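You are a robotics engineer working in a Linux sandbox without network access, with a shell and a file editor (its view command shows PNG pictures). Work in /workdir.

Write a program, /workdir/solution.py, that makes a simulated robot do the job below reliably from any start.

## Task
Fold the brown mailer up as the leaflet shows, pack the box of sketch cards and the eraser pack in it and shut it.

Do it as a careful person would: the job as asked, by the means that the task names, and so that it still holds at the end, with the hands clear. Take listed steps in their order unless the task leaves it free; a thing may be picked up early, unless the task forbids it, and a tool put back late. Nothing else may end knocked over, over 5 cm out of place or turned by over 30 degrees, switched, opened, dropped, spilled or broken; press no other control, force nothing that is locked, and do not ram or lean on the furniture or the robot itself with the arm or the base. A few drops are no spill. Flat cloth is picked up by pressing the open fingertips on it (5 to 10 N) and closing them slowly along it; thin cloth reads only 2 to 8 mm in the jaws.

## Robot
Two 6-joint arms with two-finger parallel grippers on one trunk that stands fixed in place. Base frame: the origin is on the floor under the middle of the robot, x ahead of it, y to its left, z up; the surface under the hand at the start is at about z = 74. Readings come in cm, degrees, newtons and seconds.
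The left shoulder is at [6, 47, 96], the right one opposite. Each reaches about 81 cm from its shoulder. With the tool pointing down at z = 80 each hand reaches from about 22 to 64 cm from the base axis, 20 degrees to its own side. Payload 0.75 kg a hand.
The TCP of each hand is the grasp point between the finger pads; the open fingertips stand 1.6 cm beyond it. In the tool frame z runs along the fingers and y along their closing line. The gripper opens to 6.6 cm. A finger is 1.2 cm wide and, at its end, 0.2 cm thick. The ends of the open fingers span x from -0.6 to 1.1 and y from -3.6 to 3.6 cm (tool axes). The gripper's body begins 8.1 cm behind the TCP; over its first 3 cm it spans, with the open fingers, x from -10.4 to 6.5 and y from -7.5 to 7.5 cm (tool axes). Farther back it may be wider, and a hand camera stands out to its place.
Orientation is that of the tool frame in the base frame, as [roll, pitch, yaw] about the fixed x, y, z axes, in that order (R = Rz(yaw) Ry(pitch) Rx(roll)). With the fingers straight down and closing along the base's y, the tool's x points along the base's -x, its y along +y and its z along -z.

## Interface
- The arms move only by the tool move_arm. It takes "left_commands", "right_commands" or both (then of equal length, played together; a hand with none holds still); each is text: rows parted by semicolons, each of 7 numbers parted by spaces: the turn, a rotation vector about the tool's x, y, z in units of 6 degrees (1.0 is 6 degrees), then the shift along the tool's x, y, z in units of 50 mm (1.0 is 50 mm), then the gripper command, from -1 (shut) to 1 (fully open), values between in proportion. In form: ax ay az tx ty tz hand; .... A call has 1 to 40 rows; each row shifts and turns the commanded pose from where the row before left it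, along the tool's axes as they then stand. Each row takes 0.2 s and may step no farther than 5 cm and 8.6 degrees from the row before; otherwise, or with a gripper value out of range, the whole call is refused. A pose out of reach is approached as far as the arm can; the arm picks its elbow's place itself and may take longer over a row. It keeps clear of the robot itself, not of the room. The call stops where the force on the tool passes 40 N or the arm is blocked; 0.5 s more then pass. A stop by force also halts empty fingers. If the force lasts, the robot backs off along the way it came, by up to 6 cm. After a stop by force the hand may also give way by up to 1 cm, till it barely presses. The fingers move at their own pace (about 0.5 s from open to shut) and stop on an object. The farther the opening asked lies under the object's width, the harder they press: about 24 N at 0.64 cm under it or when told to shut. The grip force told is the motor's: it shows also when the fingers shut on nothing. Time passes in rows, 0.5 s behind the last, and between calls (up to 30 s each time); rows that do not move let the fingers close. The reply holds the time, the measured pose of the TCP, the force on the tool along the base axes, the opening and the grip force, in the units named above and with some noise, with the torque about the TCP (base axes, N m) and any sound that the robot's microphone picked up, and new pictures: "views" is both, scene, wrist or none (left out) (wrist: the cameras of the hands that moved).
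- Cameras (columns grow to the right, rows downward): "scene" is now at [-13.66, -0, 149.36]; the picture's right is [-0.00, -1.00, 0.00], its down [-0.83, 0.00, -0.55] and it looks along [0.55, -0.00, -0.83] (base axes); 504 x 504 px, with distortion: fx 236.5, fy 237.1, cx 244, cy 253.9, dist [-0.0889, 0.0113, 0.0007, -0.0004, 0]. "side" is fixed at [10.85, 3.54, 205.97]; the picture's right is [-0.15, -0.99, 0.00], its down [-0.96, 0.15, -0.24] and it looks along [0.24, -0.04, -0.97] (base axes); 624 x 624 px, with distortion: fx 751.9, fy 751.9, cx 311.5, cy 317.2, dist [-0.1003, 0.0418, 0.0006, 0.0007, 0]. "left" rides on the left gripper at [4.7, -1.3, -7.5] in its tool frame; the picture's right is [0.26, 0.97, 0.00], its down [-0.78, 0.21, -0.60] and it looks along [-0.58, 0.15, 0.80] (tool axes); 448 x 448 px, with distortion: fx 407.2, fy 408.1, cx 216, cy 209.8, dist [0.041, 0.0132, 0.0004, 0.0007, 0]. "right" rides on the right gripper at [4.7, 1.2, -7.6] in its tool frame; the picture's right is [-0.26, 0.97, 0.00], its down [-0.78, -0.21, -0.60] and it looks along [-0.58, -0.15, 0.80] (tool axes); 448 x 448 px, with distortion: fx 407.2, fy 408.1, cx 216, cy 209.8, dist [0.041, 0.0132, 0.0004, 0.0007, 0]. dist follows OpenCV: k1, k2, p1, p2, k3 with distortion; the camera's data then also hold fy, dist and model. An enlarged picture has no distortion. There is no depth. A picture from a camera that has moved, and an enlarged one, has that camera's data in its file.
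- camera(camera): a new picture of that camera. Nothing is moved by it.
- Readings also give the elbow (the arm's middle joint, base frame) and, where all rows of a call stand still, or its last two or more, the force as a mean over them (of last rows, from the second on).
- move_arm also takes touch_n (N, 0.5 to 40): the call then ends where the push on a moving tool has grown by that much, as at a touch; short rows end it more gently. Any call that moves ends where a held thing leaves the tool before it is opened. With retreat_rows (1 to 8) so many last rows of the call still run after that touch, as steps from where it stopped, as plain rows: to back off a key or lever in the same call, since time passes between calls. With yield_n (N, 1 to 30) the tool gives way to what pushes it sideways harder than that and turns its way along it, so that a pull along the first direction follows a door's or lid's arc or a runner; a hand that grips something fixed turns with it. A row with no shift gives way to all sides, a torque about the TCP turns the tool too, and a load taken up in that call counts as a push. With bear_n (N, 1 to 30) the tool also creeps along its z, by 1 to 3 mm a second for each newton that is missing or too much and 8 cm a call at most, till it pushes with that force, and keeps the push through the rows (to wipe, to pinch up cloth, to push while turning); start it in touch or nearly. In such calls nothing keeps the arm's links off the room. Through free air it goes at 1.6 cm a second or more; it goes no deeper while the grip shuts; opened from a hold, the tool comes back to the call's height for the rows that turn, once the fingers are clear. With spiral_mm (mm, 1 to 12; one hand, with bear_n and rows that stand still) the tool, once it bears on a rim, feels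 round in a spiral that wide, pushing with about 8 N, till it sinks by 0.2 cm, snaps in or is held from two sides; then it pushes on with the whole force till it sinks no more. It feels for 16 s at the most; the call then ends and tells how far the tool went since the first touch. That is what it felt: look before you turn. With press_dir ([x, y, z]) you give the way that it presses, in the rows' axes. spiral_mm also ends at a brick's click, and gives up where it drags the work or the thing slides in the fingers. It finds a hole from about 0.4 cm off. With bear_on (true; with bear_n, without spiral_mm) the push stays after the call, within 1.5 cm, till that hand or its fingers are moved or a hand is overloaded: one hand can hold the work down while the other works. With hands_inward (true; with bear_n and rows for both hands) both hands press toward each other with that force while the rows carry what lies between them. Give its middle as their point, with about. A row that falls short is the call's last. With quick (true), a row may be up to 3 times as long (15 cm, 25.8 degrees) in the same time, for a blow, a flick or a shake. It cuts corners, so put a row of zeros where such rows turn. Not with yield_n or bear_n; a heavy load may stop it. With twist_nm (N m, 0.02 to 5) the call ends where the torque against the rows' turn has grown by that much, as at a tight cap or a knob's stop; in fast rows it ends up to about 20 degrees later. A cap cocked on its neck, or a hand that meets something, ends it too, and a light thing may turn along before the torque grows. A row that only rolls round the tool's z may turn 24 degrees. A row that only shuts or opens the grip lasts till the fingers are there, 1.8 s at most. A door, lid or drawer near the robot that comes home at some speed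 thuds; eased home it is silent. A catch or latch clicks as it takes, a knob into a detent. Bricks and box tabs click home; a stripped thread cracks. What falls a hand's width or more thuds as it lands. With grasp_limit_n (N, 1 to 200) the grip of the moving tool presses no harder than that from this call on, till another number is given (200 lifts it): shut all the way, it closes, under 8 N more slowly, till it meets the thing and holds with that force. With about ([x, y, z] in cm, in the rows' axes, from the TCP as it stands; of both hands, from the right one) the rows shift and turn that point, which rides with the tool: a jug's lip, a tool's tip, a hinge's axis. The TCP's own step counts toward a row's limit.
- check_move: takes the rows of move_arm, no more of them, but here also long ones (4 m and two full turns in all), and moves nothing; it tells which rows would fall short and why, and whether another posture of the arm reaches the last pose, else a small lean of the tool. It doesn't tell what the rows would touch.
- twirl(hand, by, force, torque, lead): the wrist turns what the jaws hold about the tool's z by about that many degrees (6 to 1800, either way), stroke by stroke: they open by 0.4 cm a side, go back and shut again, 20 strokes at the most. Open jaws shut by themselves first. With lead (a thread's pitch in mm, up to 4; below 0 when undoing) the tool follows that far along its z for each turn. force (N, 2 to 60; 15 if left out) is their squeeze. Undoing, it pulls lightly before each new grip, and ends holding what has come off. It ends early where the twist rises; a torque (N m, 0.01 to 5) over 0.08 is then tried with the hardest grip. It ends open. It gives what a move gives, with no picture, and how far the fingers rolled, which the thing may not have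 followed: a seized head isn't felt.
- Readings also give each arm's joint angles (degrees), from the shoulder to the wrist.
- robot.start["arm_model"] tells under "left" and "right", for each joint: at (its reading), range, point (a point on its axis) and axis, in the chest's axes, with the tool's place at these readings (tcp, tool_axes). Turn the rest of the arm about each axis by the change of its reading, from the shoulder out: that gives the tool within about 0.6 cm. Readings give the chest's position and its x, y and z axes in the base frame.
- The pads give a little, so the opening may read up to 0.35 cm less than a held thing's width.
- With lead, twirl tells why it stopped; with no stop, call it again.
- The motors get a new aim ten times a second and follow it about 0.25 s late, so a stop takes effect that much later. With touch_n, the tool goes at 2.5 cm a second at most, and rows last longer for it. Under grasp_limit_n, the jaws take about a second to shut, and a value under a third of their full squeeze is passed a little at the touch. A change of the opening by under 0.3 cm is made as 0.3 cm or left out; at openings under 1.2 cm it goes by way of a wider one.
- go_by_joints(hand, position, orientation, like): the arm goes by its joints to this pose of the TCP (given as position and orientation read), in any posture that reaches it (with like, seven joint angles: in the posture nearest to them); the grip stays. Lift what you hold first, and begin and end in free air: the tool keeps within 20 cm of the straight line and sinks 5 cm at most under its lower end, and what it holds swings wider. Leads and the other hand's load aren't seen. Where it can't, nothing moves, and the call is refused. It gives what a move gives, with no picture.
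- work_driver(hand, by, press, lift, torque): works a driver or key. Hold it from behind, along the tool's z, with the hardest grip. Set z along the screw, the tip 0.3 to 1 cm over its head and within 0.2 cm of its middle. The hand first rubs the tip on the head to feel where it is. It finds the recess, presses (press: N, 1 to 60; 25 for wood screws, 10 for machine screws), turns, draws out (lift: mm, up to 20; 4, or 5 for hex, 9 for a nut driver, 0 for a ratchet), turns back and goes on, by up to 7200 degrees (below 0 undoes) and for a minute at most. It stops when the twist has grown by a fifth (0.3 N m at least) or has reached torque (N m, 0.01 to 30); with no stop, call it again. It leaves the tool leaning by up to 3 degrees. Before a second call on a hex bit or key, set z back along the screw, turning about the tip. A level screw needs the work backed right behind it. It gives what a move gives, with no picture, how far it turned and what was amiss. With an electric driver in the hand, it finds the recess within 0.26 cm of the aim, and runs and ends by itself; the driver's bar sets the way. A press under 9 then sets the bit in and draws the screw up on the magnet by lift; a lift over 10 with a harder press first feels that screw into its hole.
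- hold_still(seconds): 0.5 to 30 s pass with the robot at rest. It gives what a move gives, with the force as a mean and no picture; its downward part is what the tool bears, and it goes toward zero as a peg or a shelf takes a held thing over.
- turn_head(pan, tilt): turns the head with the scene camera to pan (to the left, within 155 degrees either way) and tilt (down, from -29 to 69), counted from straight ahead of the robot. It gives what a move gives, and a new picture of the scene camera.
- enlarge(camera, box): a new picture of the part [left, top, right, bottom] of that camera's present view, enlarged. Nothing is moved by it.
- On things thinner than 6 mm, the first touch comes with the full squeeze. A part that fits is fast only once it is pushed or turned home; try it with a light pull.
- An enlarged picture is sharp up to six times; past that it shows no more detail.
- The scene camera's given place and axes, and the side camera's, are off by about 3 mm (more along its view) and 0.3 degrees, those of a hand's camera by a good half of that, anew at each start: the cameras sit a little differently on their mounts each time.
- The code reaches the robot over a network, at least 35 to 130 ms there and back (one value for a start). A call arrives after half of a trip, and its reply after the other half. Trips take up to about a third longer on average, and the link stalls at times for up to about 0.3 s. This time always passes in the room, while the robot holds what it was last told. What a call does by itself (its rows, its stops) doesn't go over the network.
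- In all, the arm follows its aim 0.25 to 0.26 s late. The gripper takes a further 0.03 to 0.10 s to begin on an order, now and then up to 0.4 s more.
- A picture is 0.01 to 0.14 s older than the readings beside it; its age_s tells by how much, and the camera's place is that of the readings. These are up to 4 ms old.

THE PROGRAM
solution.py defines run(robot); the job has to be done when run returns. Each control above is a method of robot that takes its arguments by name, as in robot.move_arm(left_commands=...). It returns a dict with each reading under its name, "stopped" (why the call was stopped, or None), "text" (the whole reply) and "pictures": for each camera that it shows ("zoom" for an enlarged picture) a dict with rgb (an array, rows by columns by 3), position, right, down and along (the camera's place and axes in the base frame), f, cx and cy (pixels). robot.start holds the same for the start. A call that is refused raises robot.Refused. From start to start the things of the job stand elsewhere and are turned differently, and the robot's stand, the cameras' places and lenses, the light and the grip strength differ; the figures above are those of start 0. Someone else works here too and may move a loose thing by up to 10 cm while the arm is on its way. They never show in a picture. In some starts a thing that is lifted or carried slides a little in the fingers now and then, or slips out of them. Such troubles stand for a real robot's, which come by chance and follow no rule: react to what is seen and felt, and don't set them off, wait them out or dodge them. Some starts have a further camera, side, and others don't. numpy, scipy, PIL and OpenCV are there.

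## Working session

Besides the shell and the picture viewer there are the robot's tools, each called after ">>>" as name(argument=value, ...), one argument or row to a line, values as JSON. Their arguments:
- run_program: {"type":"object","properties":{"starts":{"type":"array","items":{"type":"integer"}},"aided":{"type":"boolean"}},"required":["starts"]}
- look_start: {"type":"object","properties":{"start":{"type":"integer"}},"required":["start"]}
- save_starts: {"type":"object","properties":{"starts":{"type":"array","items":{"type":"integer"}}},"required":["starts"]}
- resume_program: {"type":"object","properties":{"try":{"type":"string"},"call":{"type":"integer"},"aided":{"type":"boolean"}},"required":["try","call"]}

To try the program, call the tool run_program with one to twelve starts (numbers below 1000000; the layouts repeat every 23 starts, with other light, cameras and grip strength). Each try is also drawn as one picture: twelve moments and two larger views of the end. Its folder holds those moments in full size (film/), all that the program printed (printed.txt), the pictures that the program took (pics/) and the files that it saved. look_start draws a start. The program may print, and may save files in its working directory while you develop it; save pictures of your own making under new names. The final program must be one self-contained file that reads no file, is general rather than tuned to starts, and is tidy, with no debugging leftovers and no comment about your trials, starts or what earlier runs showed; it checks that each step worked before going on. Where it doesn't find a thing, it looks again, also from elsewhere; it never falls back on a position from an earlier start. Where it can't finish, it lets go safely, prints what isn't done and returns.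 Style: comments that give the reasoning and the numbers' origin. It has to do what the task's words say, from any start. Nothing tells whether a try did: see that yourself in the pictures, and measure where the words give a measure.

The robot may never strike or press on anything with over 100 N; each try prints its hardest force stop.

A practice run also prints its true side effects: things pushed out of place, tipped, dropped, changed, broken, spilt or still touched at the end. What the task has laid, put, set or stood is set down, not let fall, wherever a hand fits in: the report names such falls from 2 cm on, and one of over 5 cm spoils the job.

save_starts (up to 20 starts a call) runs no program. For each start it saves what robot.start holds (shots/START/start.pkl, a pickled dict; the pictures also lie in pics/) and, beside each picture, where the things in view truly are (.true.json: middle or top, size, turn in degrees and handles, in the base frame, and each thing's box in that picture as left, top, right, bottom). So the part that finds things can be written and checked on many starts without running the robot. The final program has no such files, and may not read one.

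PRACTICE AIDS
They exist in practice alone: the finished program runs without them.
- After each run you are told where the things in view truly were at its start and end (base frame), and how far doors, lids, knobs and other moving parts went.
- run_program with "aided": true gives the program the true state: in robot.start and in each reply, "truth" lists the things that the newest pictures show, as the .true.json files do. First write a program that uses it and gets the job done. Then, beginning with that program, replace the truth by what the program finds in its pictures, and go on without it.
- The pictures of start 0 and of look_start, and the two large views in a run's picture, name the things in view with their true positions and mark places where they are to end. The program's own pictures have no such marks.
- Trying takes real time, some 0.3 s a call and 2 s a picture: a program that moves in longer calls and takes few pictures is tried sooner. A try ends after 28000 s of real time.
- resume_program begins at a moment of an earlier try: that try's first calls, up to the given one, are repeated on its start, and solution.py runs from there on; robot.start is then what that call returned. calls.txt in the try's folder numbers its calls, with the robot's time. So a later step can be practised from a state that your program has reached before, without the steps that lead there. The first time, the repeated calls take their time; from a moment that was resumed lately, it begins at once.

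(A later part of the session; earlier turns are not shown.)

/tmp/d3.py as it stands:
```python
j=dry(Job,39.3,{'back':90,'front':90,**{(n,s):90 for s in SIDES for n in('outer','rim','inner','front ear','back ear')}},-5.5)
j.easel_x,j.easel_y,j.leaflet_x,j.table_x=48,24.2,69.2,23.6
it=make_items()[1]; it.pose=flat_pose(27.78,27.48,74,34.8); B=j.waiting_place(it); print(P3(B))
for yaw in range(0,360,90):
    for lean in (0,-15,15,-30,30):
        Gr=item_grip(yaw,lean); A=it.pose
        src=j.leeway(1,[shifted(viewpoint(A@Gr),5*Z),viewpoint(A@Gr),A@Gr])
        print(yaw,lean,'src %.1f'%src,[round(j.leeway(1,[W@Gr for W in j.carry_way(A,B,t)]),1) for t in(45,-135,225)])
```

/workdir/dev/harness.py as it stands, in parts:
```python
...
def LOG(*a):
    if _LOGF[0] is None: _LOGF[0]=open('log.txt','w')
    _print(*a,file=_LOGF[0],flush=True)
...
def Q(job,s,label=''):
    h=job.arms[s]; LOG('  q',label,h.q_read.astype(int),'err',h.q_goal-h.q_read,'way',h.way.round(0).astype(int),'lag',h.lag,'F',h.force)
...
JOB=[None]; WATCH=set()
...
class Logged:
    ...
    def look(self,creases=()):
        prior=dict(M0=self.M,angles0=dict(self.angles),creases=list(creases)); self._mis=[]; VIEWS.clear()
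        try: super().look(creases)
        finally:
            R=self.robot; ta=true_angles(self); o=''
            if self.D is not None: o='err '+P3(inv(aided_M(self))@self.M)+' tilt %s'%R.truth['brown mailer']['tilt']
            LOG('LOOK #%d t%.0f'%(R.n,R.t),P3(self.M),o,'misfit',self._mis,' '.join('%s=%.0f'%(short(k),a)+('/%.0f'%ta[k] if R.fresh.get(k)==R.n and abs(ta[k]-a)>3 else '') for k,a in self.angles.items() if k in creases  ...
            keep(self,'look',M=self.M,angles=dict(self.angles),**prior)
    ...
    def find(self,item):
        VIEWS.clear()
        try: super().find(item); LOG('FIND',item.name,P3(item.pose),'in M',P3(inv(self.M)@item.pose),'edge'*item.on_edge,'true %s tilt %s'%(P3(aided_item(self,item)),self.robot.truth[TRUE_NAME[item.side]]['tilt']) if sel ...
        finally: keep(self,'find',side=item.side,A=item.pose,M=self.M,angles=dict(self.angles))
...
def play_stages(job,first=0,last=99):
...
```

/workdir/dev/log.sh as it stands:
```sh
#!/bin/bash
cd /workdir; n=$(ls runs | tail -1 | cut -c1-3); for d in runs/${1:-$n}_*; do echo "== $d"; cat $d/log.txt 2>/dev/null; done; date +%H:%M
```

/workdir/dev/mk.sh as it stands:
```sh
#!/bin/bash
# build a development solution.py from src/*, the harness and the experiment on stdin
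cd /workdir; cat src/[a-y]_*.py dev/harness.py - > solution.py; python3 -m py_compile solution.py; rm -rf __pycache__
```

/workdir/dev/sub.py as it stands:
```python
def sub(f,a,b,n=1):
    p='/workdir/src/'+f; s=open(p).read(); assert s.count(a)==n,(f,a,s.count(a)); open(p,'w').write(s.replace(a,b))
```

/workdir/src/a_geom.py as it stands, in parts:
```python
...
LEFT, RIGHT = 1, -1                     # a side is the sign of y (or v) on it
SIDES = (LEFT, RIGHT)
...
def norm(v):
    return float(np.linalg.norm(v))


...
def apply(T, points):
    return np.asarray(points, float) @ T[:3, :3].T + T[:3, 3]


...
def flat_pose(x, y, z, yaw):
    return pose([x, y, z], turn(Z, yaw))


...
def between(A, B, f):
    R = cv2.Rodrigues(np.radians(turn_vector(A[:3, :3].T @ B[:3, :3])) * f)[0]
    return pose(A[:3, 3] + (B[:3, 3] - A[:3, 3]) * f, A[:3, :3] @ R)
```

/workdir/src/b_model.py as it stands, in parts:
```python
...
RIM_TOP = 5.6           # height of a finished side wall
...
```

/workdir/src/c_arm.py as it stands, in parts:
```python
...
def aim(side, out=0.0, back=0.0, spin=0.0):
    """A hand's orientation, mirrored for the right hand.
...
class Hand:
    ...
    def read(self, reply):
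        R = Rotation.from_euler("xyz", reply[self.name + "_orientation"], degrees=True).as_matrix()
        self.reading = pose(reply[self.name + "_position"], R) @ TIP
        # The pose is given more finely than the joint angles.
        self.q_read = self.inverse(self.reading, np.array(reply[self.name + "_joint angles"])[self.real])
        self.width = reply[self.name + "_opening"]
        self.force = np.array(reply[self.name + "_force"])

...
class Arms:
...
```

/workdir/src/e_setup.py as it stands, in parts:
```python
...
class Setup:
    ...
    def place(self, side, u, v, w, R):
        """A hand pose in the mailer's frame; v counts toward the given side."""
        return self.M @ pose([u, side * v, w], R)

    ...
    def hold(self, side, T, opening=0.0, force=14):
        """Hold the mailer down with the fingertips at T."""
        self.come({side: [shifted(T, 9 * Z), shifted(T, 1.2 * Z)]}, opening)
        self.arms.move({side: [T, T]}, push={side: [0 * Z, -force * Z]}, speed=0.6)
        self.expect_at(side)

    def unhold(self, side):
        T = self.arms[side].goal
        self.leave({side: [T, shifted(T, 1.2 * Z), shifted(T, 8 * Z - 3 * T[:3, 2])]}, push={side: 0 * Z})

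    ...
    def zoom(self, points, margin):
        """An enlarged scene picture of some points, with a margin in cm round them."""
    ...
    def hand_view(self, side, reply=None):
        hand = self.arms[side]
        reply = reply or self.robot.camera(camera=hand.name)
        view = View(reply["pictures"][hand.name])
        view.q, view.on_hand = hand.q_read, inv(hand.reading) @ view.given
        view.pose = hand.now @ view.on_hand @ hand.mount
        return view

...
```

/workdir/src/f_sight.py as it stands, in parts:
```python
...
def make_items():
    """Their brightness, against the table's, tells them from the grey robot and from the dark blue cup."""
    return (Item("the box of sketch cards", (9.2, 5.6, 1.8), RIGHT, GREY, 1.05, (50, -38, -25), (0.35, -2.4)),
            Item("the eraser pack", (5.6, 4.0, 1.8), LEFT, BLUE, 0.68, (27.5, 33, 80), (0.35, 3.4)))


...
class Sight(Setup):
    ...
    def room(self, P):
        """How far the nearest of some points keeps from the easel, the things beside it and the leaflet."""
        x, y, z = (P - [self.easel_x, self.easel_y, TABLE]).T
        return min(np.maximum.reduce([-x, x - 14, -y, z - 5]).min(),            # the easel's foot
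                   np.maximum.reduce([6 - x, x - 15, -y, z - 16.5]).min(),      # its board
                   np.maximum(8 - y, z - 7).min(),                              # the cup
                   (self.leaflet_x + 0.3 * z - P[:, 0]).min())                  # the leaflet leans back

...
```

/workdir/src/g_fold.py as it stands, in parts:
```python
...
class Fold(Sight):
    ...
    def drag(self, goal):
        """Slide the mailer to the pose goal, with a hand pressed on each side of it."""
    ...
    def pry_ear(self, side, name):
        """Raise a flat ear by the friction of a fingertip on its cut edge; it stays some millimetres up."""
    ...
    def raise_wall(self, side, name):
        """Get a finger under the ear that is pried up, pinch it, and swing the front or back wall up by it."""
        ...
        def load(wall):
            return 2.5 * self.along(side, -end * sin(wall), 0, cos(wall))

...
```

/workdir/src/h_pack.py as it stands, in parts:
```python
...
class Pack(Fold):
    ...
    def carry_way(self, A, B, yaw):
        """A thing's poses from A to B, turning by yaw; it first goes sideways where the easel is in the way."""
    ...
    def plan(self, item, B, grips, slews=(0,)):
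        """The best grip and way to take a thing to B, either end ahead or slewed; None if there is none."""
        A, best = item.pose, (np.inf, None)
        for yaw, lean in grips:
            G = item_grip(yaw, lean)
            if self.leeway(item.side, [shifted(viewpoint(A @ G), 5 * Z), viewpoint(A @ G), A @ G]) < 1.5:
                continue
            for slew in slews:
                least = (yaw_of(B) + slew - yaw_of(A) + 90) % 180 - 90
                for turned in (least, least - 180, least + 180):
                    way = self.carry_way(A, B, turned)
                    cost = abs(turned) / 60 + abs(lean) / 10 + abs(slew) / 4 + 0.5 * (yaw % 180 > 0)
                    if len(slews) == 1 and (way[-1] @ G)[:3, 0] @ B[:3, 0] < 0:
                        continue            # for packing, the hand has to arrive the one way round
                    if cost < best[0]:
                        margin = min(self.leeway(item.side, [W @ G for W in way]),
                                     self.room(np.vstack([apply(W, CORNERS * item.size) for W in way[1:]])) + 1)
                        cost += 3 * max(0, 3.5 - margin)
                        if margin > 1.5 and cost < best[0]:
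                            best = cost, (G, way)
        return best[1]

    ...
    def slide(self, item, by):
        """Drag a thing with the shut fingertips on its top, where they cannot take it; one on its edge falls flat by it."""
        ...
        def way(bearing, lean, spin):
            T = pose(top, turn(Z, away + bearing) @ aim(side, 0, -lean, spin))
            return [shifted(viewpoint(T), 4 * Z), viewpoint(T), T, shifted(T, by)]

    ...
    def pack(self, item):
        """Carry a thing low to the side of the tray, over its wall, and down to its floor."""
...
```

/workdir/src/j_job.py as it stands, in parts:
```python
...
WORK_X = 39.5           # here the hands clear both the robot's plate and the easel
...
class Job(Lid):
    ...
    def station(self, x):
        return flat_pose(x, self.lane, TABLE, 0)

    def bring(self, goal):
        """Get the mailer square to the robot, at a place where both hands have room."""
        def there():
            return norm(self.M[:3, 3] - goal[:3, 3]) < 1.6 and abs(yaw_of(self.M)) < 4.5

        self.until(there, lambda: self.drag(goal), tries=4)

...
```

```bash
cd /workdir && python3 - <<'EOF'
exec(open('dev/sub.py').read())
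sub('f_sight.py','''        return min(np.maximum.reduce([-x, x - 14, -y, z - 5]).min(),            # the easel's foot
                   np.maximum.reduce([6 - x, x - 15, -y, z - 16.5]).min(),      # its board
                   np.maximum(8 - y, z - 7).min(),                              # the cup
''','''        return min(np.maximum.reduce([-x, x - 13, -y, z - 4.5]).min(),          # the easel's foot
                   np.maximum.reduce([7.5 - x, x - 12, -y, z - 16.5]).min(),    # its board
                   np.maximum.reduce([-13 - x, 9 - y, z - 6.5]).min(),          # the cup before it
                   np.maximum(22 - y, z - 7).min(),                             # what lies farther left
''')
sub('h_pack.py','''                    way = self.carry_way(A, B, turned)
                    cost = abs(turned) / 60 + abs(lean) / 10 + abs(slew) / 4 + 0.5 * (yaw % 180 > 0)
                    if len(slews) == 1 and (way[-1] @ G)[:3, 0] @ B[:3, 0] < 0:
                        continue            # for packing, the hand has to arrive the one way round
''','''                    way = self.carry_way(A, B, turned)
                    cost = abs(turned) / 60 + abs(lean) / 10 + abs(slew) / 4 + 0.5 * (yaw % 180 > 0)
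                    if len(slews) == 1 and (way[-1] @ G)[:3, 0] @ B[:3, 0] < 0:
                        continue            # for packing, the hand has to arrive the one way round
                    if norm(A[:2, 3] - B[:2, 3]) < 3 and abs(turned) < 15:
                        continue            # this would change nothing
''')
EOF
dev/dry.py < /tmp/d3.py | head -8 | sed 's/np.float64//g'; grep -E "saved s3|LOOK #1[01]|pry_ear:|raise_wall" runs/058_start10/log.txt | sed -n 14,26p | cut -c1-150;  grep -E "saved s[3-9]|saved s1" runs/058_start10/log.txt runs/058_start11/log.txt | cut -c6-
```

```text
(27.60 27.50 80.0)
0 0 src 4.4 [(3.5), (-15.9), (3.3)]
0 -15 src 1.5 [(2.7), (-26.4), (2.7)]
0 15 src 2.6 [(3.5), (-10.5), (1.4)]
0 -30 src -2.2 [(-1.0), (-29.6), (-1.0)]
0 30 src 0.5 [(1.3), (-7.9), (-40.3)]
90 0 src 3.0 [(2.9), (2.9), (-9.3)]
90 -15 src 3.4 [(2.4), (2.7), (-20.0)]
saved s3 call 94 t 233.0
LOOK #101 t251 (39.25 0.04 0.0) err (-0.12 0.02 -0.1) tilt 0 misfit [0.2] tuck=-1
  #106 pry_ear:1218<stand_wall | r -8.0 -12.5 0.4 lag -0.0 0.2 -0.1 F -2 -8 2 o4.27
  #107 pry_ear:1221<stand_wall | r -8.0 -11.7 2.4 lag -0.0 0.3 0.3 F -4 -10 4 o4.29
  #108 pry_ear:1223<stand_wall | r -7.8 -12.2 3.0 lag -0.2 0.0 0.3 F 3 5 -2 o4.19
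  #113 hold:892<raise_wall | l -0.8 0.8 0.4 lag -0.2 0.2 -0.2 F 3 -2 20 o6.59
  #114 come:870<raise_wall | r -7.6 -14.6 2.4 lag -0.1 0.1 0.1 F -1 -2 3 o3.40
  #115 raise_wall:1256<stand_wall | r -7.2 -14.0 1.7 lag 0.0 0.0 0.0 F 1 1 0 o3.62
  #130 pry_ear:1218<stand_wall | r -7.9 -12.3 0.4 lag -0.1 -0.0 -0.0 F -2 -8 3 o4.19
  #131 pry_ear:1221<stand_wall | r -8.0 -11.3 2.4 lag -0.0 -0.1 0.3 F -3 -7 4 o4.13
  #132 pry_ear:1223<stand_wall | r -7.8 -12.3 2.9 lag -0.2 0.1 0.3 F 4 6 -2 o4.08
  #137 hold:892<raise_wall | l -1.0 0.9 0.4 lag 0.0 0.1 -0.1 F 1 1 23 o6.53
  #138 come:870<raise_wall | r -7.4 -14.4 2.5 lag -0.3 -0.0 -0.0 F -1 -2 3 o3.40
058_start10/log.txt:saved s1 call 36 t 66.6
058_start10/log.txt:saved s3 call 94 t 233.0
058_start10/log.txt:saved s4 call 161 t 446.9
058_start10/log.txt:saved s5 call 181 t 505.1
058_start10/log.txt:saved s6 call 202 t 570.1
058_start10/log.txt:saved s7 call 232 t 646.9
058_start10/log.txt:saved s8 call 262 t 724.1
058_start10/log.txt:saved s9 call 279 t 753.3
058_start10/log.txt:saved s10 call 297 t 788.3
058_start10/log.txt:saved s11 call 340 t 949.5
058_start11/log.txt:saved s1 call 36 t 65.5
058_start11/log.txt:saved s3 call 93 t 233.0
058_start11/log.txt:saved s4 call 136 t 375.7
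058_start11/log.txt:saved s5 call 156 t 437.0
058_start11/log.txt:saved s6 call 177 t 501.1
058_start11/log.txt:saved s7 call 207 t 576.2
058_start11/log.txt:saved s8 call 237 t 653.4
058_start11/log.txt:saved s9 call 254 t 681.9
058_start11/log.txt:saved s10 call 272 t 715.6
058_start11/log.txt:saved s11 call 314 t 874.5
```

```bash
cd /workdir && dev/mk.sh <<'EOF'
class J(Logged,Job): pass
def expA(robot):
    job=load(robot,J,'058_start10','s3'); JOB[0]=job
    job.bring(job.station(WORK_X)); job.pry_ear(RIGHT,'front')
    m=Arms.move
    def slow(self,paths,grip=None,push=None,**k):
        if isinstance(paths.get(RIGHT),list) and len(paths[RIGHT])==9 and k.get('speed')==0.4:
            P=paths[RIGHT]; LOG('ear',job.robot.truth.get(('front ear',-1)))
            job.zoom(apply(job.M,[-8,-14,1]),5); job.hand_view(RIGHT); LOG('ear',job.robot.truth.get(('front ear',-1))['now'])
            for T in [P[0]]+[between(P[0],P[1],f) for f in (.25,.5,.75,1)]+[between(P[1],P[2],f) for f in (.3,.6,1)]:
                m(self,{RIGHT:T},speed=.4,rest=1); Q(job,RIGHT); job.hand_view(RIGHT); t=job.robot.truth.get(('front ear',-1)); LOG('ear',t['now'])
            raise SystemExit
        return m(self,paths,grip,push,**k)
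    Arms.move=slow
    try: job.raise_wall(RIGHT,'front')
    except (SystemExit,Trouble) as e: LOG('end',e); job.hand_view(RIGHT)
def expB(robot):
    job=load(robot,J,'058_start11','s10'); JOB[0]=job; items=make_items()
    for it,by in zip(items,([1.5,-1.5,0],[-2,1.5,0])):
        job.find(it); job.slide(it,np.array(by,float)); job.look(); job.find(it)
        job.pack(it); job.look(); job.find(it)
    job.drag(flat_pose(44,6,74,20)); job.look(); job.bring(job.station(WORK_X))
    job.drag(flat_pose(34,-7,74,-20)); job.look()
    play_stages(job,11,11)
    for s in SIDES:
        job.hold(s,job.place(s,0,8.75,RIM_TOP,aim(s,10,0,90)),0,12); job.robot.hold_still(seconds=20); T(job,'pressed'); job.unhold(s); T(job,'after')
def run(robot): (expA if robot.start['t']<400 else expB)(robot)
EOF
```

```text
(no output)
```

>>> resume_program(
  try="058_start10",
  call=94,
  aided=true,
)

```text
start 10: the program ran to its end; ended at 299 s after 39 calls; force stops 0; side effects: mailer is still touched; mailer right front ear is still touched; picture: runs/059_start10/film.png
truly, at the start (base frame, cm): brown mailer middle [31.1, 2.7, 74.1], turned -88.0 degrees; box of sketch cards middle [44.0, -31.3, 74.9], turned -50.0 degrees; brown mailer inside top [31.5, 2.7, 74.3], turned -88.0 degrees; eraser pack middle [53.5, 23.2, 74.9], turned 83.0 degrees; brown mailer right back ear middle [39.9, -8.6, 74.1], turned to 0.0 degrees (shut 90.0, open 0.0); brown mailer right inner wall middle [31.6, -15.2, 74.1], turned to 0.0 degrees (shut 90.0, open 0.0); brown mailer right wall top middle [31.6, -12.2, 74.1], turned to 0.0 degrees (shut 90.0, open 0.0); brown mailer right outer wall middle [31.5, -9.3, 74.1], turned to -0.0 degrees (shut 90.0, open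 0.0); brown mailer right lid wing middle [48.5, -6.9, 74.1], turned to 0.0 degrees (shut 90.0, open 0.0); brown mailer right front ear middle [23.0, -9.1, 74.1], turned to -0.0 degrees (shut 90.0, open 0.0); brown mailer back wall middle [39.7, 3.0, 74.1], turned to -0.0 degrees (shut 90.0, open 0.0); brown mailer lid middle [48.1, 3.2, 74.1], turned to -0.0 degrees (shut 90.0, open 0.0); brown mailer left outer wall middle [30.8, 14.7, 74.1], turned to -0.0 degrees (shut 90.0, open 0.0); brown mailer left wall top middle [30.7, 17.7, 74.1], turned to 0.0 degrees (shut 90.0, open 0.0); brown mailer left inner wall middle [30.7, 20.6, 74.1], turned to 0.0 degrees (shut 90.0, open 0.0); brown mailer left back ear middle [39.2, 14.5, 74.1], turned to 0.0 degrees (shut 90.0, open 0.0)
truly, at the end (base frame, cm): brown mailer middle [39.5, -0.2, 74.1], turned -90.0 degrees; box of sketch cards middle [50.2, -38.0, 74.9], turned -25.0 degrees; brown mailer inside top [39.9, -0.2, 74.3], turned -90.0 degrees; eraser pack middle [27.3, 32.8, 74.9], turned 79.0 degrees; brown mailer right front ear middle [31.2, -11.6, 75.3], turned to 26.2 degrees (shut 90.0, open 0.0); brown mailer front wall middle [31.0, -0.3, 74.2], turned to 0.2 degrees (shut 90.0, open 0.0); brown mailer back wall middle [45.4, -0.2, 76.8], turned to 89.8 degrees (shut 90.0, open 0.0); brown mailer right outer wall middle [39.6, -12.2, 74.2], turned to 0.0 degrees (shut 90.0, open 0.0); brown mailer right wall top middle [39.6, -15.2, 74.2], turned to 0.2 degrees (shut 90.0, open 0.0); brown mailer right inner wall middle [39.6, -18.1, 74.2], turned to -0.0 degrees (shut 90.0, open 0.0); brown mailer left outer wall middle [39.4, 11.8, 74.2], turned to 0.0 degrees (shut 90.0, open 0.0); brown mailer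 lid middle [45.5, -0.2, 85.2], turned to -0.4 degrees (shut 90.0, open 0.0); brown mailer left front ear middle [31.0, 11.3, 74.2], turned to 0.1 degrees (shut 90.0, open 0.0); brown mailer left back ear middle [46.2, 11.3, 76.7], turned to -19.0 degrees (shut 90.0, open 0.0); brown mailer left wall top middle [39.4, 14.8, 74.2], turned to 0.3 degrees (shut 90.0, open 0.0); brown mailer right back ear middle [46.2, -11.6, 76.7], turned to -17.0 degrees (shut 90.0, open 0.0)
truly, parts that move: brown mailer right back ear turns from 90 (shut) to 0 (open) degrees: 0 at the start, -47.7 to 37.5 on the way, -17 at the end; brown mailer right inner wall turns from 90 (shut) to 0 (open) degrees: 0 at the start, 0 to 0 on the way, -0 at the end; brown mailer right wall top turns from 90 (shut) to 0 (open) degrees: 0 at the start, 0 to 0.2 on the way, 0.2 at the end; brown mailer right outer wall turns from 90 (shut) to 0 (open) degrees: -0 at the start, -0 to 1 on the way, 0 at the end; brown mailer right lid wing turns from 90 (shut) to 0 (open) degrees: 0 at the start, 0 to 0 on the way, 0 at the end; brown mailer right front ear turns from 90 (shut) to 0 (open) degrees: -0 at the start, -0 to 33.1 on the way, 26.2 at the end; brown mailer back wall turns from 90 (shut) to 0 (open) degrees: -0 at the start, -0 to 153.7 on the way, 89.8 at the end; brown mailer lid turns from 90 (shut) to 0 (open) degrees: -0 at the start, -0.7 to -0 on the way, -0.4 at the end
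```

>>> resume_program(
  try="058_start11",
  call=272,
  aided=true,
)

```text
start 11: the program ran to its end; ended at 1068 s after 137 calls; force stops 0; side effects: none; picture: runs/060_start11/film.png
truly, at the start (base frame, cm): brown mailer middle [36.6, -5.9, 74.1], turned -82.0 degrees; box of sketch cards middle [54.8, -19.6, 74.9], turned 155.0 degrees; brown mailer inside top [37.0, -5.8, 74.3], turned -82.0 degrees; eraser pack middle [55.1, 31.8, 74.9], turned -24.0 degrees; brown mailer left inner wall middle [33.9, 11.8, 74.1], turned to 0.0 degrees (shut 90.0, open 0.0); brown mailer left wall top middle [34.4, 8.9, 74.1], turned to 0.0 degrees (shut 90.0, open 0.0); brown mailer left outer wall middle [34.8, 6.0, 74.1], turned to -0.0 degrees (shut 90.0, open 0.0); brown mailer right front ear middle [29.9, -18.6, 74.1], turned to -0.0 degrees (shut 90.0, open 0.0); brown mailer left front ear middle [26.5, 4.3, 74.1], turned to -0.0 degrees (shut 90.0, open 0.0); brown mailer right outer wall middle [38.3, -17.7, 74.1], turned to -0.0 degrees (shut 90.0, open 0.0); brown mailer left back ear middle [43.2, 6.8, 74.1], turned to 0.0 degrees (shut 90.0, open 0.0); brown mailer right wall top middle [38.8, -20.7, 74.1], turned to 0.0 degrees (shut 90.0, open 0.0); brown mailer front wall middle [28.1, -7.1, 74.1], turned to 0.0 degrees (shut 90.0, open 0.0); brown mailer right inner wall middle [39.2, -23.6, 74.1], turned to 0.0 degrees (shut 90.0, open 0.0); brown mailer right back ear middle [46.6, -16.1, 74.1], turned to 0.0 degrees (shut 90.0, open 0.0); brown mailer back wall middle [45.0, -4.6, 74.1], turned to -0.0 degrees (shut 90.0, open 0.0)
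truly, at the end (base frame, cm): brown mailer middle [46.3, -1.4, 74.1], turned -93.0 degrees; box of sketch cards middle [45.6, -4.3, 75.2], turned 178.0 degrees; brown mailer inside top [46.7, -1.5, 74.3], turned -93.0 degrees; eraser pack middle [45.9, 2.3, 75.2], turned -4.0 degrees; brown mailer right wall top middle [45.9, -10.4, 79.5], turned to 81.0 degrees (shut 90.0, open 0.0); board clip middle [45.8, 44.5, 77.9], turned -90.0 degrees; brown mailer right front ear middle [42.5, -10.3, 76.7], turned to 89.5 degrees (shut 90.0, open 0.0); brown mailer right outer wall middle [45.8, -10.8, 76.8], turned to 89.6 degrees (shut 90.0, open 0.0); brown mailer right lid wing middle [45.9, -9.7, 77.3], turned to 87.8 degrees (shut 90.0, open 0.0); brown mailer right inner wall middle [45.9, -10.1, 77.0], turned to 99.0 degrees (shut 90.0, open 0.0); brown mailer left wall top middle [46.7, 7.6, 79.5], turned to 81.5 degrees (shut 90.0, open 0.0); stump cup middle [34.0, 51.0, 77.0], turned -80.0 degrees; brown mailer left front ear middle [43.3, 7.7, 76.7], turned to 89.5 degrees (shut 90.0, open 0.0); brown mailer right back ear middle [49.1, -10.6, 76.6], turned to 89.5 degrees (shut 90.0, open 0.0); drawing board middle [53.0, 48.5, 82.2], turned -90.0 degrees; brown mailer left outer wall middle [46.7, 7.9, 76.8], turned to 89.6 degrees (shut 90.0, open 0.0)
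truly, parts that move: brown mailer left inner wall turns from 90 (shut) to 0 (open) degrees: 0 at the start, 0 to 110.9 on the way, 98.9 at the end; brown mailer left wall top turns from 90 (shut) to 0 (open) degrees: 0 at the start, 0 to 98.8 on the way, 81.5 at the end; brown mailer left outer wall turns from 90 (shut) to 0 (open) degrees: -0 at the start, -0 to 90.8 on the way, 89.6 at the end; brown mailer right front ear turns from 90 (shut) to 0 (open) degrees: -0 at the start, -45.8 to 172 on the way, 89.5 at the end; brown mailer left front ear turns from 90 (shut) to 0 (open) degrees: -0 at the start, -46.3 to 172 on the way, 89.5 at the end; brown mailer right outer wall turns from 90 (shut) to 0 (open) degrees: -0 at the start, -0 to 90.6 on the way, 89.6 at the end; brown mailer left back ear turns from 90 (shut) to 0 (open) degrees: 0 at the start, -47.5 to 172 on the way, 89.9 at the end; brown mailer right wall top turns from 90 (shut) to 0 (open) degrees: 0 at the start, 0 to 99.3 on the way, 81 at the end
all done, t=1000
```

```bash
cd /workdir; ls; wc -l src/*; dev/log.sh 059 | tail -80
```

```text
dev
pics
runs
shots
solution.py
src
src_v1
start0
   87 src/a_geom.py
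   79 src/b_model.py
  238 src/c_arm.py
  218 src/d_vision.py
  210 src/d_w_fit.py
  184 src/e_setup.py
  136 src/f_sight.py
  276 src/g_fold.py
  173 src/h_pack.py
  127 src/i_lid.py
  129 src/j_job.py
   12 src/z_run.py
 1869 total
== runs/059_start10
  #95 come:870<drag | l 0.1 13.0 1.3 lag -0.1 0.0 0.0 F 1 0 1 o0.00 | r 0.1 -13.1 1.3 lag -0.1 0.1 -0.0 F 0 1 2 o0.00
  #97 drag:1197<bring | l 0.0 13.1 0.3 lag -0.0 -0.1 -0.1 F -1 0 10 o0.00 | r 0.1 -13.0 0.3 lag -0.1 -0.0 -0.0 F 2 -1 14 o0.00
  #98 drag:1199<bring | l 3.4 13.0 0.3 lag 0.6 0.1 -0.0 F -8 4 14 o0.00 | r 3.3 -12.9 0.2 lag 0.7 -0.0 0.0 F -8 -5 13 o0.00
  #99 drag:1203<bring | l 4.1 13.0 0.3 lag 0.7 0.1 -0.0 F -8 5 14 o0.00 | r 4.0 -12.9 0.2 lag 0.7 -0.1 0.0 F -9 -6 16 o0.00
  #100 leave:864<drag | l -3.2 27.1 30.0 lag -0.2 -0.1 -0.0 F -1 -0 -2 o0.00 | r -3.5 -26.6 30.1 lag -0.1 -0.3 -0.1 F 0 1 -1 o0.00
LOOK #101 t248 (39.25 0.00 -0.1) err (-0.14 0.01 -0.2) tilt 0 misfit [0.1] 
  #102 come:870<hold | l -8.2 6.2 1.7 lag -0.1 -0.2 -0.2 F 0 -2 1 o3.02
  #104 hold:892<pry_ear | l -8.3 6.1 0.5 lag 0.0 -0.1 -0.3 F -5 7 24 o3.05
  #105 come:870<pry_ear | r -8.0 -13.1 1.4 lag 0.0 0.1 -0.0 F 1 1 2 o4.19
  #106 pry_ear:1219<expA | r -7.9 -12.5 0.4 lag -0.1 0.2 -0.0 F -1 -9 2 o4.29
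  #107 pry_ear:1222<expA | r -8.0 -11.7 2.4 lag -0.0 0.3 0.3 F -3 -10 4 o4.29
  #108 pry_ear:1224<expA | r -7.9 -12.2 2.9 lag -0.1 -0.1 0.3 F 2 5 -3 o4.19
  #109 leave:864<pry_ear | r -7.0 -26.8 29.9 lag -0.2 -0.2 0.1 F -0 0 -3 o4.19
  #110 leave:864<unhold | l -7.2 27.0 30.2 lag -0.1 -0.0 -0.2 F -0 -0 -2 o3.02
  #111 slow:2036<come | l -0.9 1.0 1.2 lag -0.1 0.0 0.3 F 1 -1 2 o6.59
  #113 slow:2036<hold | l -0.9 1.0 0.4 lag -0.1 -0.0 -0.1 F 2 0 22 o6.59
  #114 slow:2036<come | r -7.7 -14.6 2.4 lag 0.0 0.1 0.1 F -2 -1 2 o3.40
ear {'name': 'brown mailer right front ear', 'centre': [31.2, -11.8, 74.7], 'handles': [[31.6, -13.8, 75.1]], 'moves': 'turns', 'axis': [-1.0, -0.01, 0.0], 'pivot': [30.9, -9.2, 74.2], 'now': 11.3, 'shut_open': [90.0, 0.0]}
   >> taken
ear 11.3
  #117 slow:2034<raise_wall | r -7.7 -14.6 1.5 lag -0.0 0.1 0.1 F -2 -1 3 o3.40
  q  [ 42  30 139 151  40 -73] err [-0.15  0.4   0.14 -0.01  1.58 -0.34] way [ 1  1 -1  1  1 -1] lag [-0.01  0.13  0.12] F [-1.6 -1.4  2.6]
   >> taken
ear 11.3
  #119 slow:2034<raise_wall | r -7.6 -14.6 1.4 lag -0.1 0.5 0.2 F -7 -10 12 o3.32
  q  [ 42  29 139 152  39 -73] err [ 0.38  0.54 -0.21  0.32  1.75 -0.51] way [ 1  1 -1  1 -1  1] lag [-0.07  0.53  0.2 ] F [ -7.1 -10.1  11.5]
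   >> taken
ear 11.3
  #121 slow:2034<raise_wall | r -7.6 -14.5 1.4 lag -0.1 0.9 0.2 F -9 -15 17 o3.35
  q  [ 42  29 139 152  38 -73] err [ 0.82  0.83 -0.74  0.38  1.83 -0.33] way [ 1  1 -1  1 -1  1] lag [-0.08  0.94  0.2 ] F [ -9.3 -15.   16.6]
   >> taken
ear 11.3
  #123 slow:2034<raise_wall | r -7.3 -14.2 1.5 lag -0.3 1.0 0.2 F -5 -7 5 o3.38
  q  [ 43  29 138 153  38 -73] err [ 0.96  0.8  -0.74 -0.29  1.64 -0.24] way [ 1  1 -1  1 -1  1] lag [-0.33  1.03  0.16] F [-4.6 -7.2  5.1]
   >> taken
ear 11.3
  #125 slow:2034<raise_wall | r -7.2 -13.8 1.5 lag -0.4 1.0 0.2 F -5 -14 13 o3.35
  q  [ 43  30 137 154  38 -73] err [ 1.04  0.57 -0.69 -0.55  1.2  -0.  ] way [ 1  1 -1  1 -1  1] lag [-0.44  1.01  0.17] F [ -5.4 -13.7  12.9]
   >> taken
ear 11.3
  #127 slow:2034<raise_wall | r -7.5 -12.7 2.0 lag -0.2 0.1 -0.0 F 1 -1 -2 o3.40
  q  [ 44  29 136 153  37 -72] err [-0.07  0.61  0.29  0.    1.82 -0.64] way [ 1 -1 -1  0 -1  1] lag [-0.17  0.09 -0.04] F [ 0.6 -0.6 -2. ]
   >> taken
ear 19.1
  #129 slow:2034<raise_wall | r -7.5 -12.6 2.2 lag -0.2 0.1 0.0 F 0 -1 -4 o3.40
  q  [ 45  29 136 154  37 -72] err [-0.09  0.33  0.29 -0.37  1.4  -0.2 ] way [ 1 -1 -1 -1 -1  1] lag [-0.19  0.08  0.03] F [ 0.3 -0.6 -3.7]
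   >> taken
ear 21.5
  #131 slow:2034<raise_wall | r -7.5 -12.5 2.6 lag -0.2 0.2 0.1 F 0 -1 -5 o3.40
  q  [ 45  28 136 154  36 -71] err [ 0.01  0.31  0.21 -0.4   1.33 -0.01] way [ 1 -1 -1 -1 -1  1] lag [-0.21  0.16  0.06] F [ 0.4 -0.7 -4.8]
   >> taken
ear 26.2
end 
   >> taken
09:10
```

```bash
cd /workdir; dev/log.sh 060 | tail -80
```

```text
  #318 drag:1199<expB | l 1.4 11.5 5.7 lag 0.4 0.3 -0.1 F -6 2 12 o0.00 | r 7.4 -5.1 5.5 lag 0.2 -0.1 0.1 F -8 -7 14 o0.00
  #319 drag:1203<expB | l 1.4 11.5 5.7 lag 0.9 0.6 -0.1 F -9 2 13 o0.00 | r 7.4 -5.1 5.5 lag 0.5 -0.2 0.1 F -9 -7 15 o0.00
  #320 drag:1203<expB | l 2.4 12.0 5.7 lag 0.5 0.5 -0.1 F -5 1 10 o0.00 | r 7.7 -5.1 5.5 lag 0.5 -0.4 0.1 F -6 -2 12 o0.00
  #321 leave:864<drag | l -4.4 25.4 30.4 lag 0.0 0.0 -0.4 F -1 -1 -3 o0.00 | r -5.5 -28.5 30.4 lag -0.2 -0.1 -0.4 F 3 2 1 o0.00
LOOK #322 t796 (44.14 6.16 18.3) err (-0.15 -0.12 -0.3) tilt 0 misfit [0.2] BEl=96/90
  #323 come:870<drag | l -2.6 9.4 6.7 lag 0.1 -0.0 -0.1 F -2 4 2 o0.00 | r -2.4 -9.4 6.3 lag -0.1 0.1 0.3 F -6 -3 1 o0.00
  #325 drag:1197<bring | l -2.5 9.0 5.6 lag 0.0 0.0 -0.0 F -2 6 11 o0.00 | r -2.3 -9.0 5.6 lag -0.2 -0.0 -0.0 F -4 -1 9 o0.00
  #326 drag:1199<bring | l -4.8 5.3 5.7 lag -1.1 -0.4 -0.1 F 1 6 12 o0.00 | r -12.1 -12.7 4.6 lag 0.5 0.5 1.0 F 4 1 -3 o0.00
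  #327 drag:1203<bring | l -6.0 4.9 5.7 lag -1.0 -0.4 -0.1 F 5 -2 6 o0.00 | r -11.4 -12.1 4.6 lag 0.7 0.5 1.0 F -4 -2 1 o0.00
  #328 leave:864<drag | l -4.9 23.8 30.4 lag -0.1 -0.2 -0.4 F -1 1 -2 o0.00 | r -21.9 -27.7 30.2 lag -0.0 -0.0 -0.2 F -0 0 -2 o0.00
LOOK #329 t811 (41.53 1.01 13.5) err (-0.19 -0.07 -0.4) tilt 0 misfit [0.1] 
  #330 come:870<drag | l -2.4 9.5 6.5 lag -0.1 -0.1 0.1 F -2 3 0 o0.00 | r -2.4 -9.2 6.6 lag -0.1 -0.2 -0.0 F -4 -2 2 o0.00
  #332 drag:1197<bring | l -2.5 9.0 5.6 lag -0.0 0.0 -0.0 F -3 6 11 o0.00 | r -2.2 -9.0 5.7 lag -0.3 -0.0 -0.1 F -0 0 7 o0.00
  #333 drag:1199<bring | l -2.5 8.8 5.6 lag -0.0 -0.0 -0.0 F -3 4 10 o0.00 | r -6.6 -9.4 5.4 lag -0.1 0.8 0.2 F 5 2 2 o0.00
  #334 drag:1203<bring | l -2.5 8.8 5.6 lag -0.0 -0.0 -0.0 F -2 4 12 o0.00 | r -6.6 -9.3 5.4 lag 0.0 1.4 0.2 F -8 -12 14 o0.00
  #335 drag:1203<bring | l -2.3 8.9 5.7 lag -0.3 -0.1 -0.1 F -2 5 11 o0.00 | r -6.2 -9.1 5.4 lag -0.2 1.8 0.2 F -12 -14 16 o0.00
  #336 leave:864<drag | l -3.0 27.6 30.4 lag -0.2 -0.1 -0.4 F -1 0 -3 o0.00 | r -15.7 -25.1 30.7 lag -0.1 0.0 -0.7 F 0 1 -1 o0.00
LOOK #337 t825 (40.35 0.33 3.5) err (-0.14 -0.10 -0.2) tilt 0 misfit [0.2] Inl=100
  #338 come:870<drag | l -2.6 9.3 6.7 lag 0.1 0.1 -0.1 F -4 4 1 o0.00 | r -2.4 -9.6 6.8 lag -0.1 0.2 -0.2 F -4 -3 1 o0.00
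  #340 drag:1197<expB | l -2.5 9.0 5.6 lag -0.0 0.0 -0.0 F -3 4 10 o0.00 | r -2.5 -9.0 5.6 lag -0.0 0.0 -0.0 F -1 -2 8 o0.00
  #341 drag:1199<expB | l -4.3 3.1 5.6 lag -1.2 -0.8 -0.0 F -0 9 13 o0.00 | r -13.1 -14.8 5.3 lag 0.4 0.6 0.3 F 2 1 -2 o0.00
  #342 drag:1203<expB | l -4.8 2.5 5.7 lag -1.8 -0.9 -0.1 F 6 0 11 o0.00 | r -12.8 -14.2 5.1 lag 0.5 0.6 0.5 F -2 -3 0 o0.00
  #343 drag:1203<expB | l -6.3 1.9 5.7 lag -1.0 -0.6 -0.1 F 6 -3 6 o0.00 | r -12.8 -14.1 5.1 lag 0.7 0.5 0.5 F -2 -1 2 o0.00
  #344 leave:864<drag | l -6.6 27.4 30.4 lag -0.1 -0.2 -0.4 F -0 -1 -2 o0.00 | r -10.0 -26.6 30.3 lag 0.0 -0.2 -0.3 F 1 0 -2 o0.00
LOOK #346 t841 (36.73 -6.92 0.8) err (-0.16 0.03 -0.1) tilt 0 misfit [0.1] Inl=105 FEl=94
==== stage 11
  #347 come:870<drag | l -2.6 9.5 6.4 lag 0.1 -0.1 0.2 F -3 4 1 o0.00 | r -2.6 -9.4 6.6 lag 0.1 0.1 -0.0 F -3 -2 2 o0.00
  #349 drag:1197<bring | l -2.5 9.0 5.6 lag -0.0 0.0 0.0 F -2 3 10 o0.00 | r -2.5 -9.1 5.7 lag -0.0 0.1 -0.1 F -1 -1 8 o0.00
  #350 drag:1199<bring | l 0.3 16.1 5.3 lag 0.2 -0.2 0.3 F 3 -4 2 o0.00 | r 0.5 -2.7 5.6 lag -0.2 0.6 -0.0 F -4 -8 12 o0.00
  #351 drag:1203<bring | l 0.4 16.1 5.2 lag 0.3 -0.4 0.4 F -8 7 11 o0.00 | r 0.6 -2.6 5.6 lag -0.6 1.1 -0.0 F -6 -12 16 o0.00
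  #352 drag:1203<bring | l 0.4 16.1 5.2 lag 0.5 -0.7 0.4 F -10 12 15 o0.00 | r 0.6 -2.6 5.6 lag -0.9 1.5 -0.0 F -7 -16 19 o0.00
  #353 leave:864<drag | l -4.1 34.2 30.4 lag -0.2 -0.2 -0.4 F -0 -1 -2 o0.00 | r -4.6 -19.9 30.5 lag -0.4 -0.1 -0.5 F -0 1 -2 o0.00
LOOK #354 t857 (39.54 -0.53 1.2) err (-0.18 -0.07 -0.4) tilt 0 misfit [0.2] 
  #355 come:870<hold_rim | l -2.0 10.0 6.6 lag 0.0 -0.0 -0.0 F -2 4 2 o0.00
  #357 hold_rim:1617<bend_flap | l -1.9 8.9 5.6 lag -0.1 0.1 -0.0 F -0 1 21 o0.00
  #358 come:870<bend_flap | r 6.2 -9.2 21.5 lag -0.2 -0.1 0.2 F -4 -2 -0 o3.49
  #359 bend_flap:1631<shut | r 6.2 -6.2 19.2 lag -0.1 0.2 0.2 F -4 -3 1 o3.49
  #360 pinch:882<bend_flap | r 6.3 -6.1 19.2 lag -0.2 0.1 0.2 F -5 -5 1 o0.18
  #361 bend_flap:1633<shut | r 4.0 -6.2 18.1 lag 0.1 0.2 0.2 F -2 0 0 o0.18
  #362 bend_flap:1634<shut | r 4.1 -6.4 18.2 lag -0.0 0.4 0.1 F 0 1 -1 o2.99
  #363 leave:864<bend_flap | r -7.9 -26.5 30.3 lag -0.1 0.2 -0.3 F 2 0 1 o2.99
  #364 leave:864<unhold | l -6.6 27.8 30.3 lag -0.4 -0.1 -0.3 F 3 -2 0 o0.00
LOOK #365 t885 (39.61 -0.53 1.7) err (-0.14 -0.07 -0.1) tilt 0 misfit [0.2] lid=-3 tuck=58/54 Wgl=-2 Wgr=-2
  #367 come:870<wings_in | l 6.1 13.7 15.9 lag -0.1 0.1 0.2 F -5 2 1 o3.49 | r 6.0 -13.5 15.7 lag -0.0 -0.2 0.3 F -4 -1 0 o3.60
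  #369 wings_in:1651<shut | l 5.9 11.2 12.9 lag -0.0 0.0 0.0 F -4 3 1 o3.49 | r 5.9 -11.4 12.9 lag -0.0 0.1 0.1 F -4 -2 1 o3.60
  #370 pinch:882<wings_in | l 5.9 11.2 12.9 lag -0.1 0.0 0.0 F -4 4 1 o0.18 | r 6.0 -11.3 12.9 lag -0.2 0.1 0.0 F -4 -3 1 o0.18
  #371 wings_in:1654<shut | l 5.4 11.4 12.9 lag 0.1 -0.2 0.0 F -6 4 1 o0.18 | r 5.3 -11.1 12.9 lag 0.2 -0.2 0.0 F -6 -2 0 o0.18
  #372 wings_in:1655<shut | l 2.4 8.5 12.8 lag -0.1 -0.3 0.0 F -4 7 1 o0.18 | r 2.2 -8.5 12.8 lag 0.2 0.3 0.0 F -3 -5 2 o0.18
  #373 wings_in:1659<shut | l -2.6 8.3 6.7 lag 0.3 -0.1 -0.2 F -4 5 9 o0.22 | r -2.5 -8.6 6.5 lag 0.2 0.4 -0.0 F -2 -4 9 o0.22
  #375 wings_in:1661<shut | l -2.5 8.2 6.6 lag 0.2 -0.1 -0.1 F -3 5 4 o0.22 | r -2.5 -8.6 6.4 lag 0.1 0.4 0.1 F -2 -3 2 o0.22
  #376 wings_in:1662<shut | l -2.6 8.1 6.3 lag 0.2 0.1 0.2 F -0 2 1 o1.58 | r -2.4 -8.3 6.5 lag 0.1 0.2 -0.0 F -1 -1 2 o1.62
  #377 leave:864<wings_in | l -15.7 28.6 30.4 lag 0.2 -0.1 -0.4 F 2 -3 -1 o1.58 | r -15.4 -26.1 29.9 lag -0.1 0.6 0.1 F 2 2 -1 o1.62
LOOK #378 t934 (47.04 -1.68 0.6) err (-0.27 -0.06 -0.3) tilt 0 misfit [0.1] lid=30 tuck=6/44 Wgl=84 Wgr=84
  #379 come:870<tuck_in | r 0.9 -1.9 17.5 lag 0.0 -0.1 -0.0 F -0 0 2 o4.21
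  #381 tuck_in:1700<shut | r 0.8 -1.9 16.0 lag 0.1 -0.1 0.3 F 1 0 3 o4.21
  #382 go:1694<tuck_in | r -2.9 -2.2 11.8 lag 0.1 0.2 0.3 F 1 1 3 o4.21
  #383 come:870<hold_rim | l -0.7 10.0 6.4 lag 0.2 0.2 0.2 F -5 4 1 o0.00
  #384 hold_rim:1617<tuck_in | l -0.6 9.3 5.5 lag 0.1 -0.1 0.1 F 2 -2 20 o0.00
  #385 go:1694<tuck_in | r -3.9 -2.3 11.8 lag -0.0 0.3 0.6 F 6 4 -1 o6.19
  #386 go:1694<tuck_in | r -3.0 -2.2 9.6 lag 0.3 0.2 -0.0 F 1 4 0 o3.64
  #387 go:1694<tuck_in | r -4.0 -2.3 7.5 lag 0.5 0.3 0.2 F 1 1 4 o3.74
  #388 go:1694<tuck_in | r -4.1 -2.1 6.7 lag 0.3 0.1 -0.6 F -1 -0 16 o3.74
  #389 tuck_in:1708<shut | r -5.1 -2.5 6.5 lag 0.1 0.5 0.1 F -2 -4 5 o5.54
  #390 press_lid:1715<tuck_in | r -5.4 -2.5 4.8 lag -0.0 0.5 -0.2 F -7 -9 14 o5.47
  #392 leave:864<unhold | l -14.6 29.2 30.4 lag -0.1 -0.3 -0.4 F 4 -2 2 o0.00
  #393 leave:864<unhold | r -15.1 -25.2 30.4 lag -0.2 0.0 -0.4 F 3 2 2 o5.51
LOOK #394 t1000 (46.61 -1.69 -3.0) err (-0.16 -0.09 0.2) tilt 0 misfit [0.0] lid=92 tuck=90 Wgl=88 Inr=100 Wgr=88
saved s11 call 394 t 999.6
!! all done, t=1000
  #395 come:870<hold | l -0.1 8.7 6.9 lag 0.1 0.0 -0.1 F 1 -1 1 o0.00
  #397 hold:892<expB | l -0.1 8.7 5.6 lag 0.1 0.0 0.0 F -3 2 20 o0.00
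T#399 pressed [46.3, -1.4, 74.1] -3.0 tilt 0 BEr=90? BEl=90 FEr=90? FEl=90 Inr=99? Inl=99 Our=90? Oul=90 Rmr=80 Rml=82 Wgr=89 Wgl=88 back=91 front=89 lid=92 tuck=88
  #400 leave:864<unhold | l -15.7 28.1 30.5 lag -0.3 -0.2 -0.5 F 3 -2 2 o0.00
T#401 after [46.3, -1.4, 74.1] -3.0 tilt 0 BEr=90 BEl=90? FEr=90 FEl=90 Inr=99 Inl=99? Our=90 Oul=90 Rmr=80 Rml=82 Wgr=89 Wgl=88? back=91? front=89? lid=92? tuck=88?
  #403 come:870<hold | r -0.0 -8.8 7.0 lag 0.0 0.1 -0.2 F 0 -1 1 o0.00
  #405 hold:892<expB | r -0.1 -8.9 5.6 lag 0.1 0.1 -0.0 F -0 -1 16 o0.00
T#407 pressed [46.3, -1.4, 74.1] -3.0 tilt 0 BEr=90 BEl=90? FEr=90 FEl=90? Inr=99 Inl=99? Our=90 Oul=90? Rmr=81 Rml=82 Wgr=88 Wgl=87 back=91 front=89 lid=92 tuck=88
  #408 leave:864<unhold | r -13.0 -26.1 30.3 lag -0.3 0.1 -0.3 F 3 3 2 o0.00
T#409 after [46.3, -1.4, 74.1] -3.0 tilt 0 BEr=90 BEl=90? FEr=90 FEl=90 Inr=99 Inl=99? Our=90 Oul=90 Rmr=81 Rml=82 Wgr=88 Wgl=87? back=91? front=89? lid=92? tuck=88?
09:10
```

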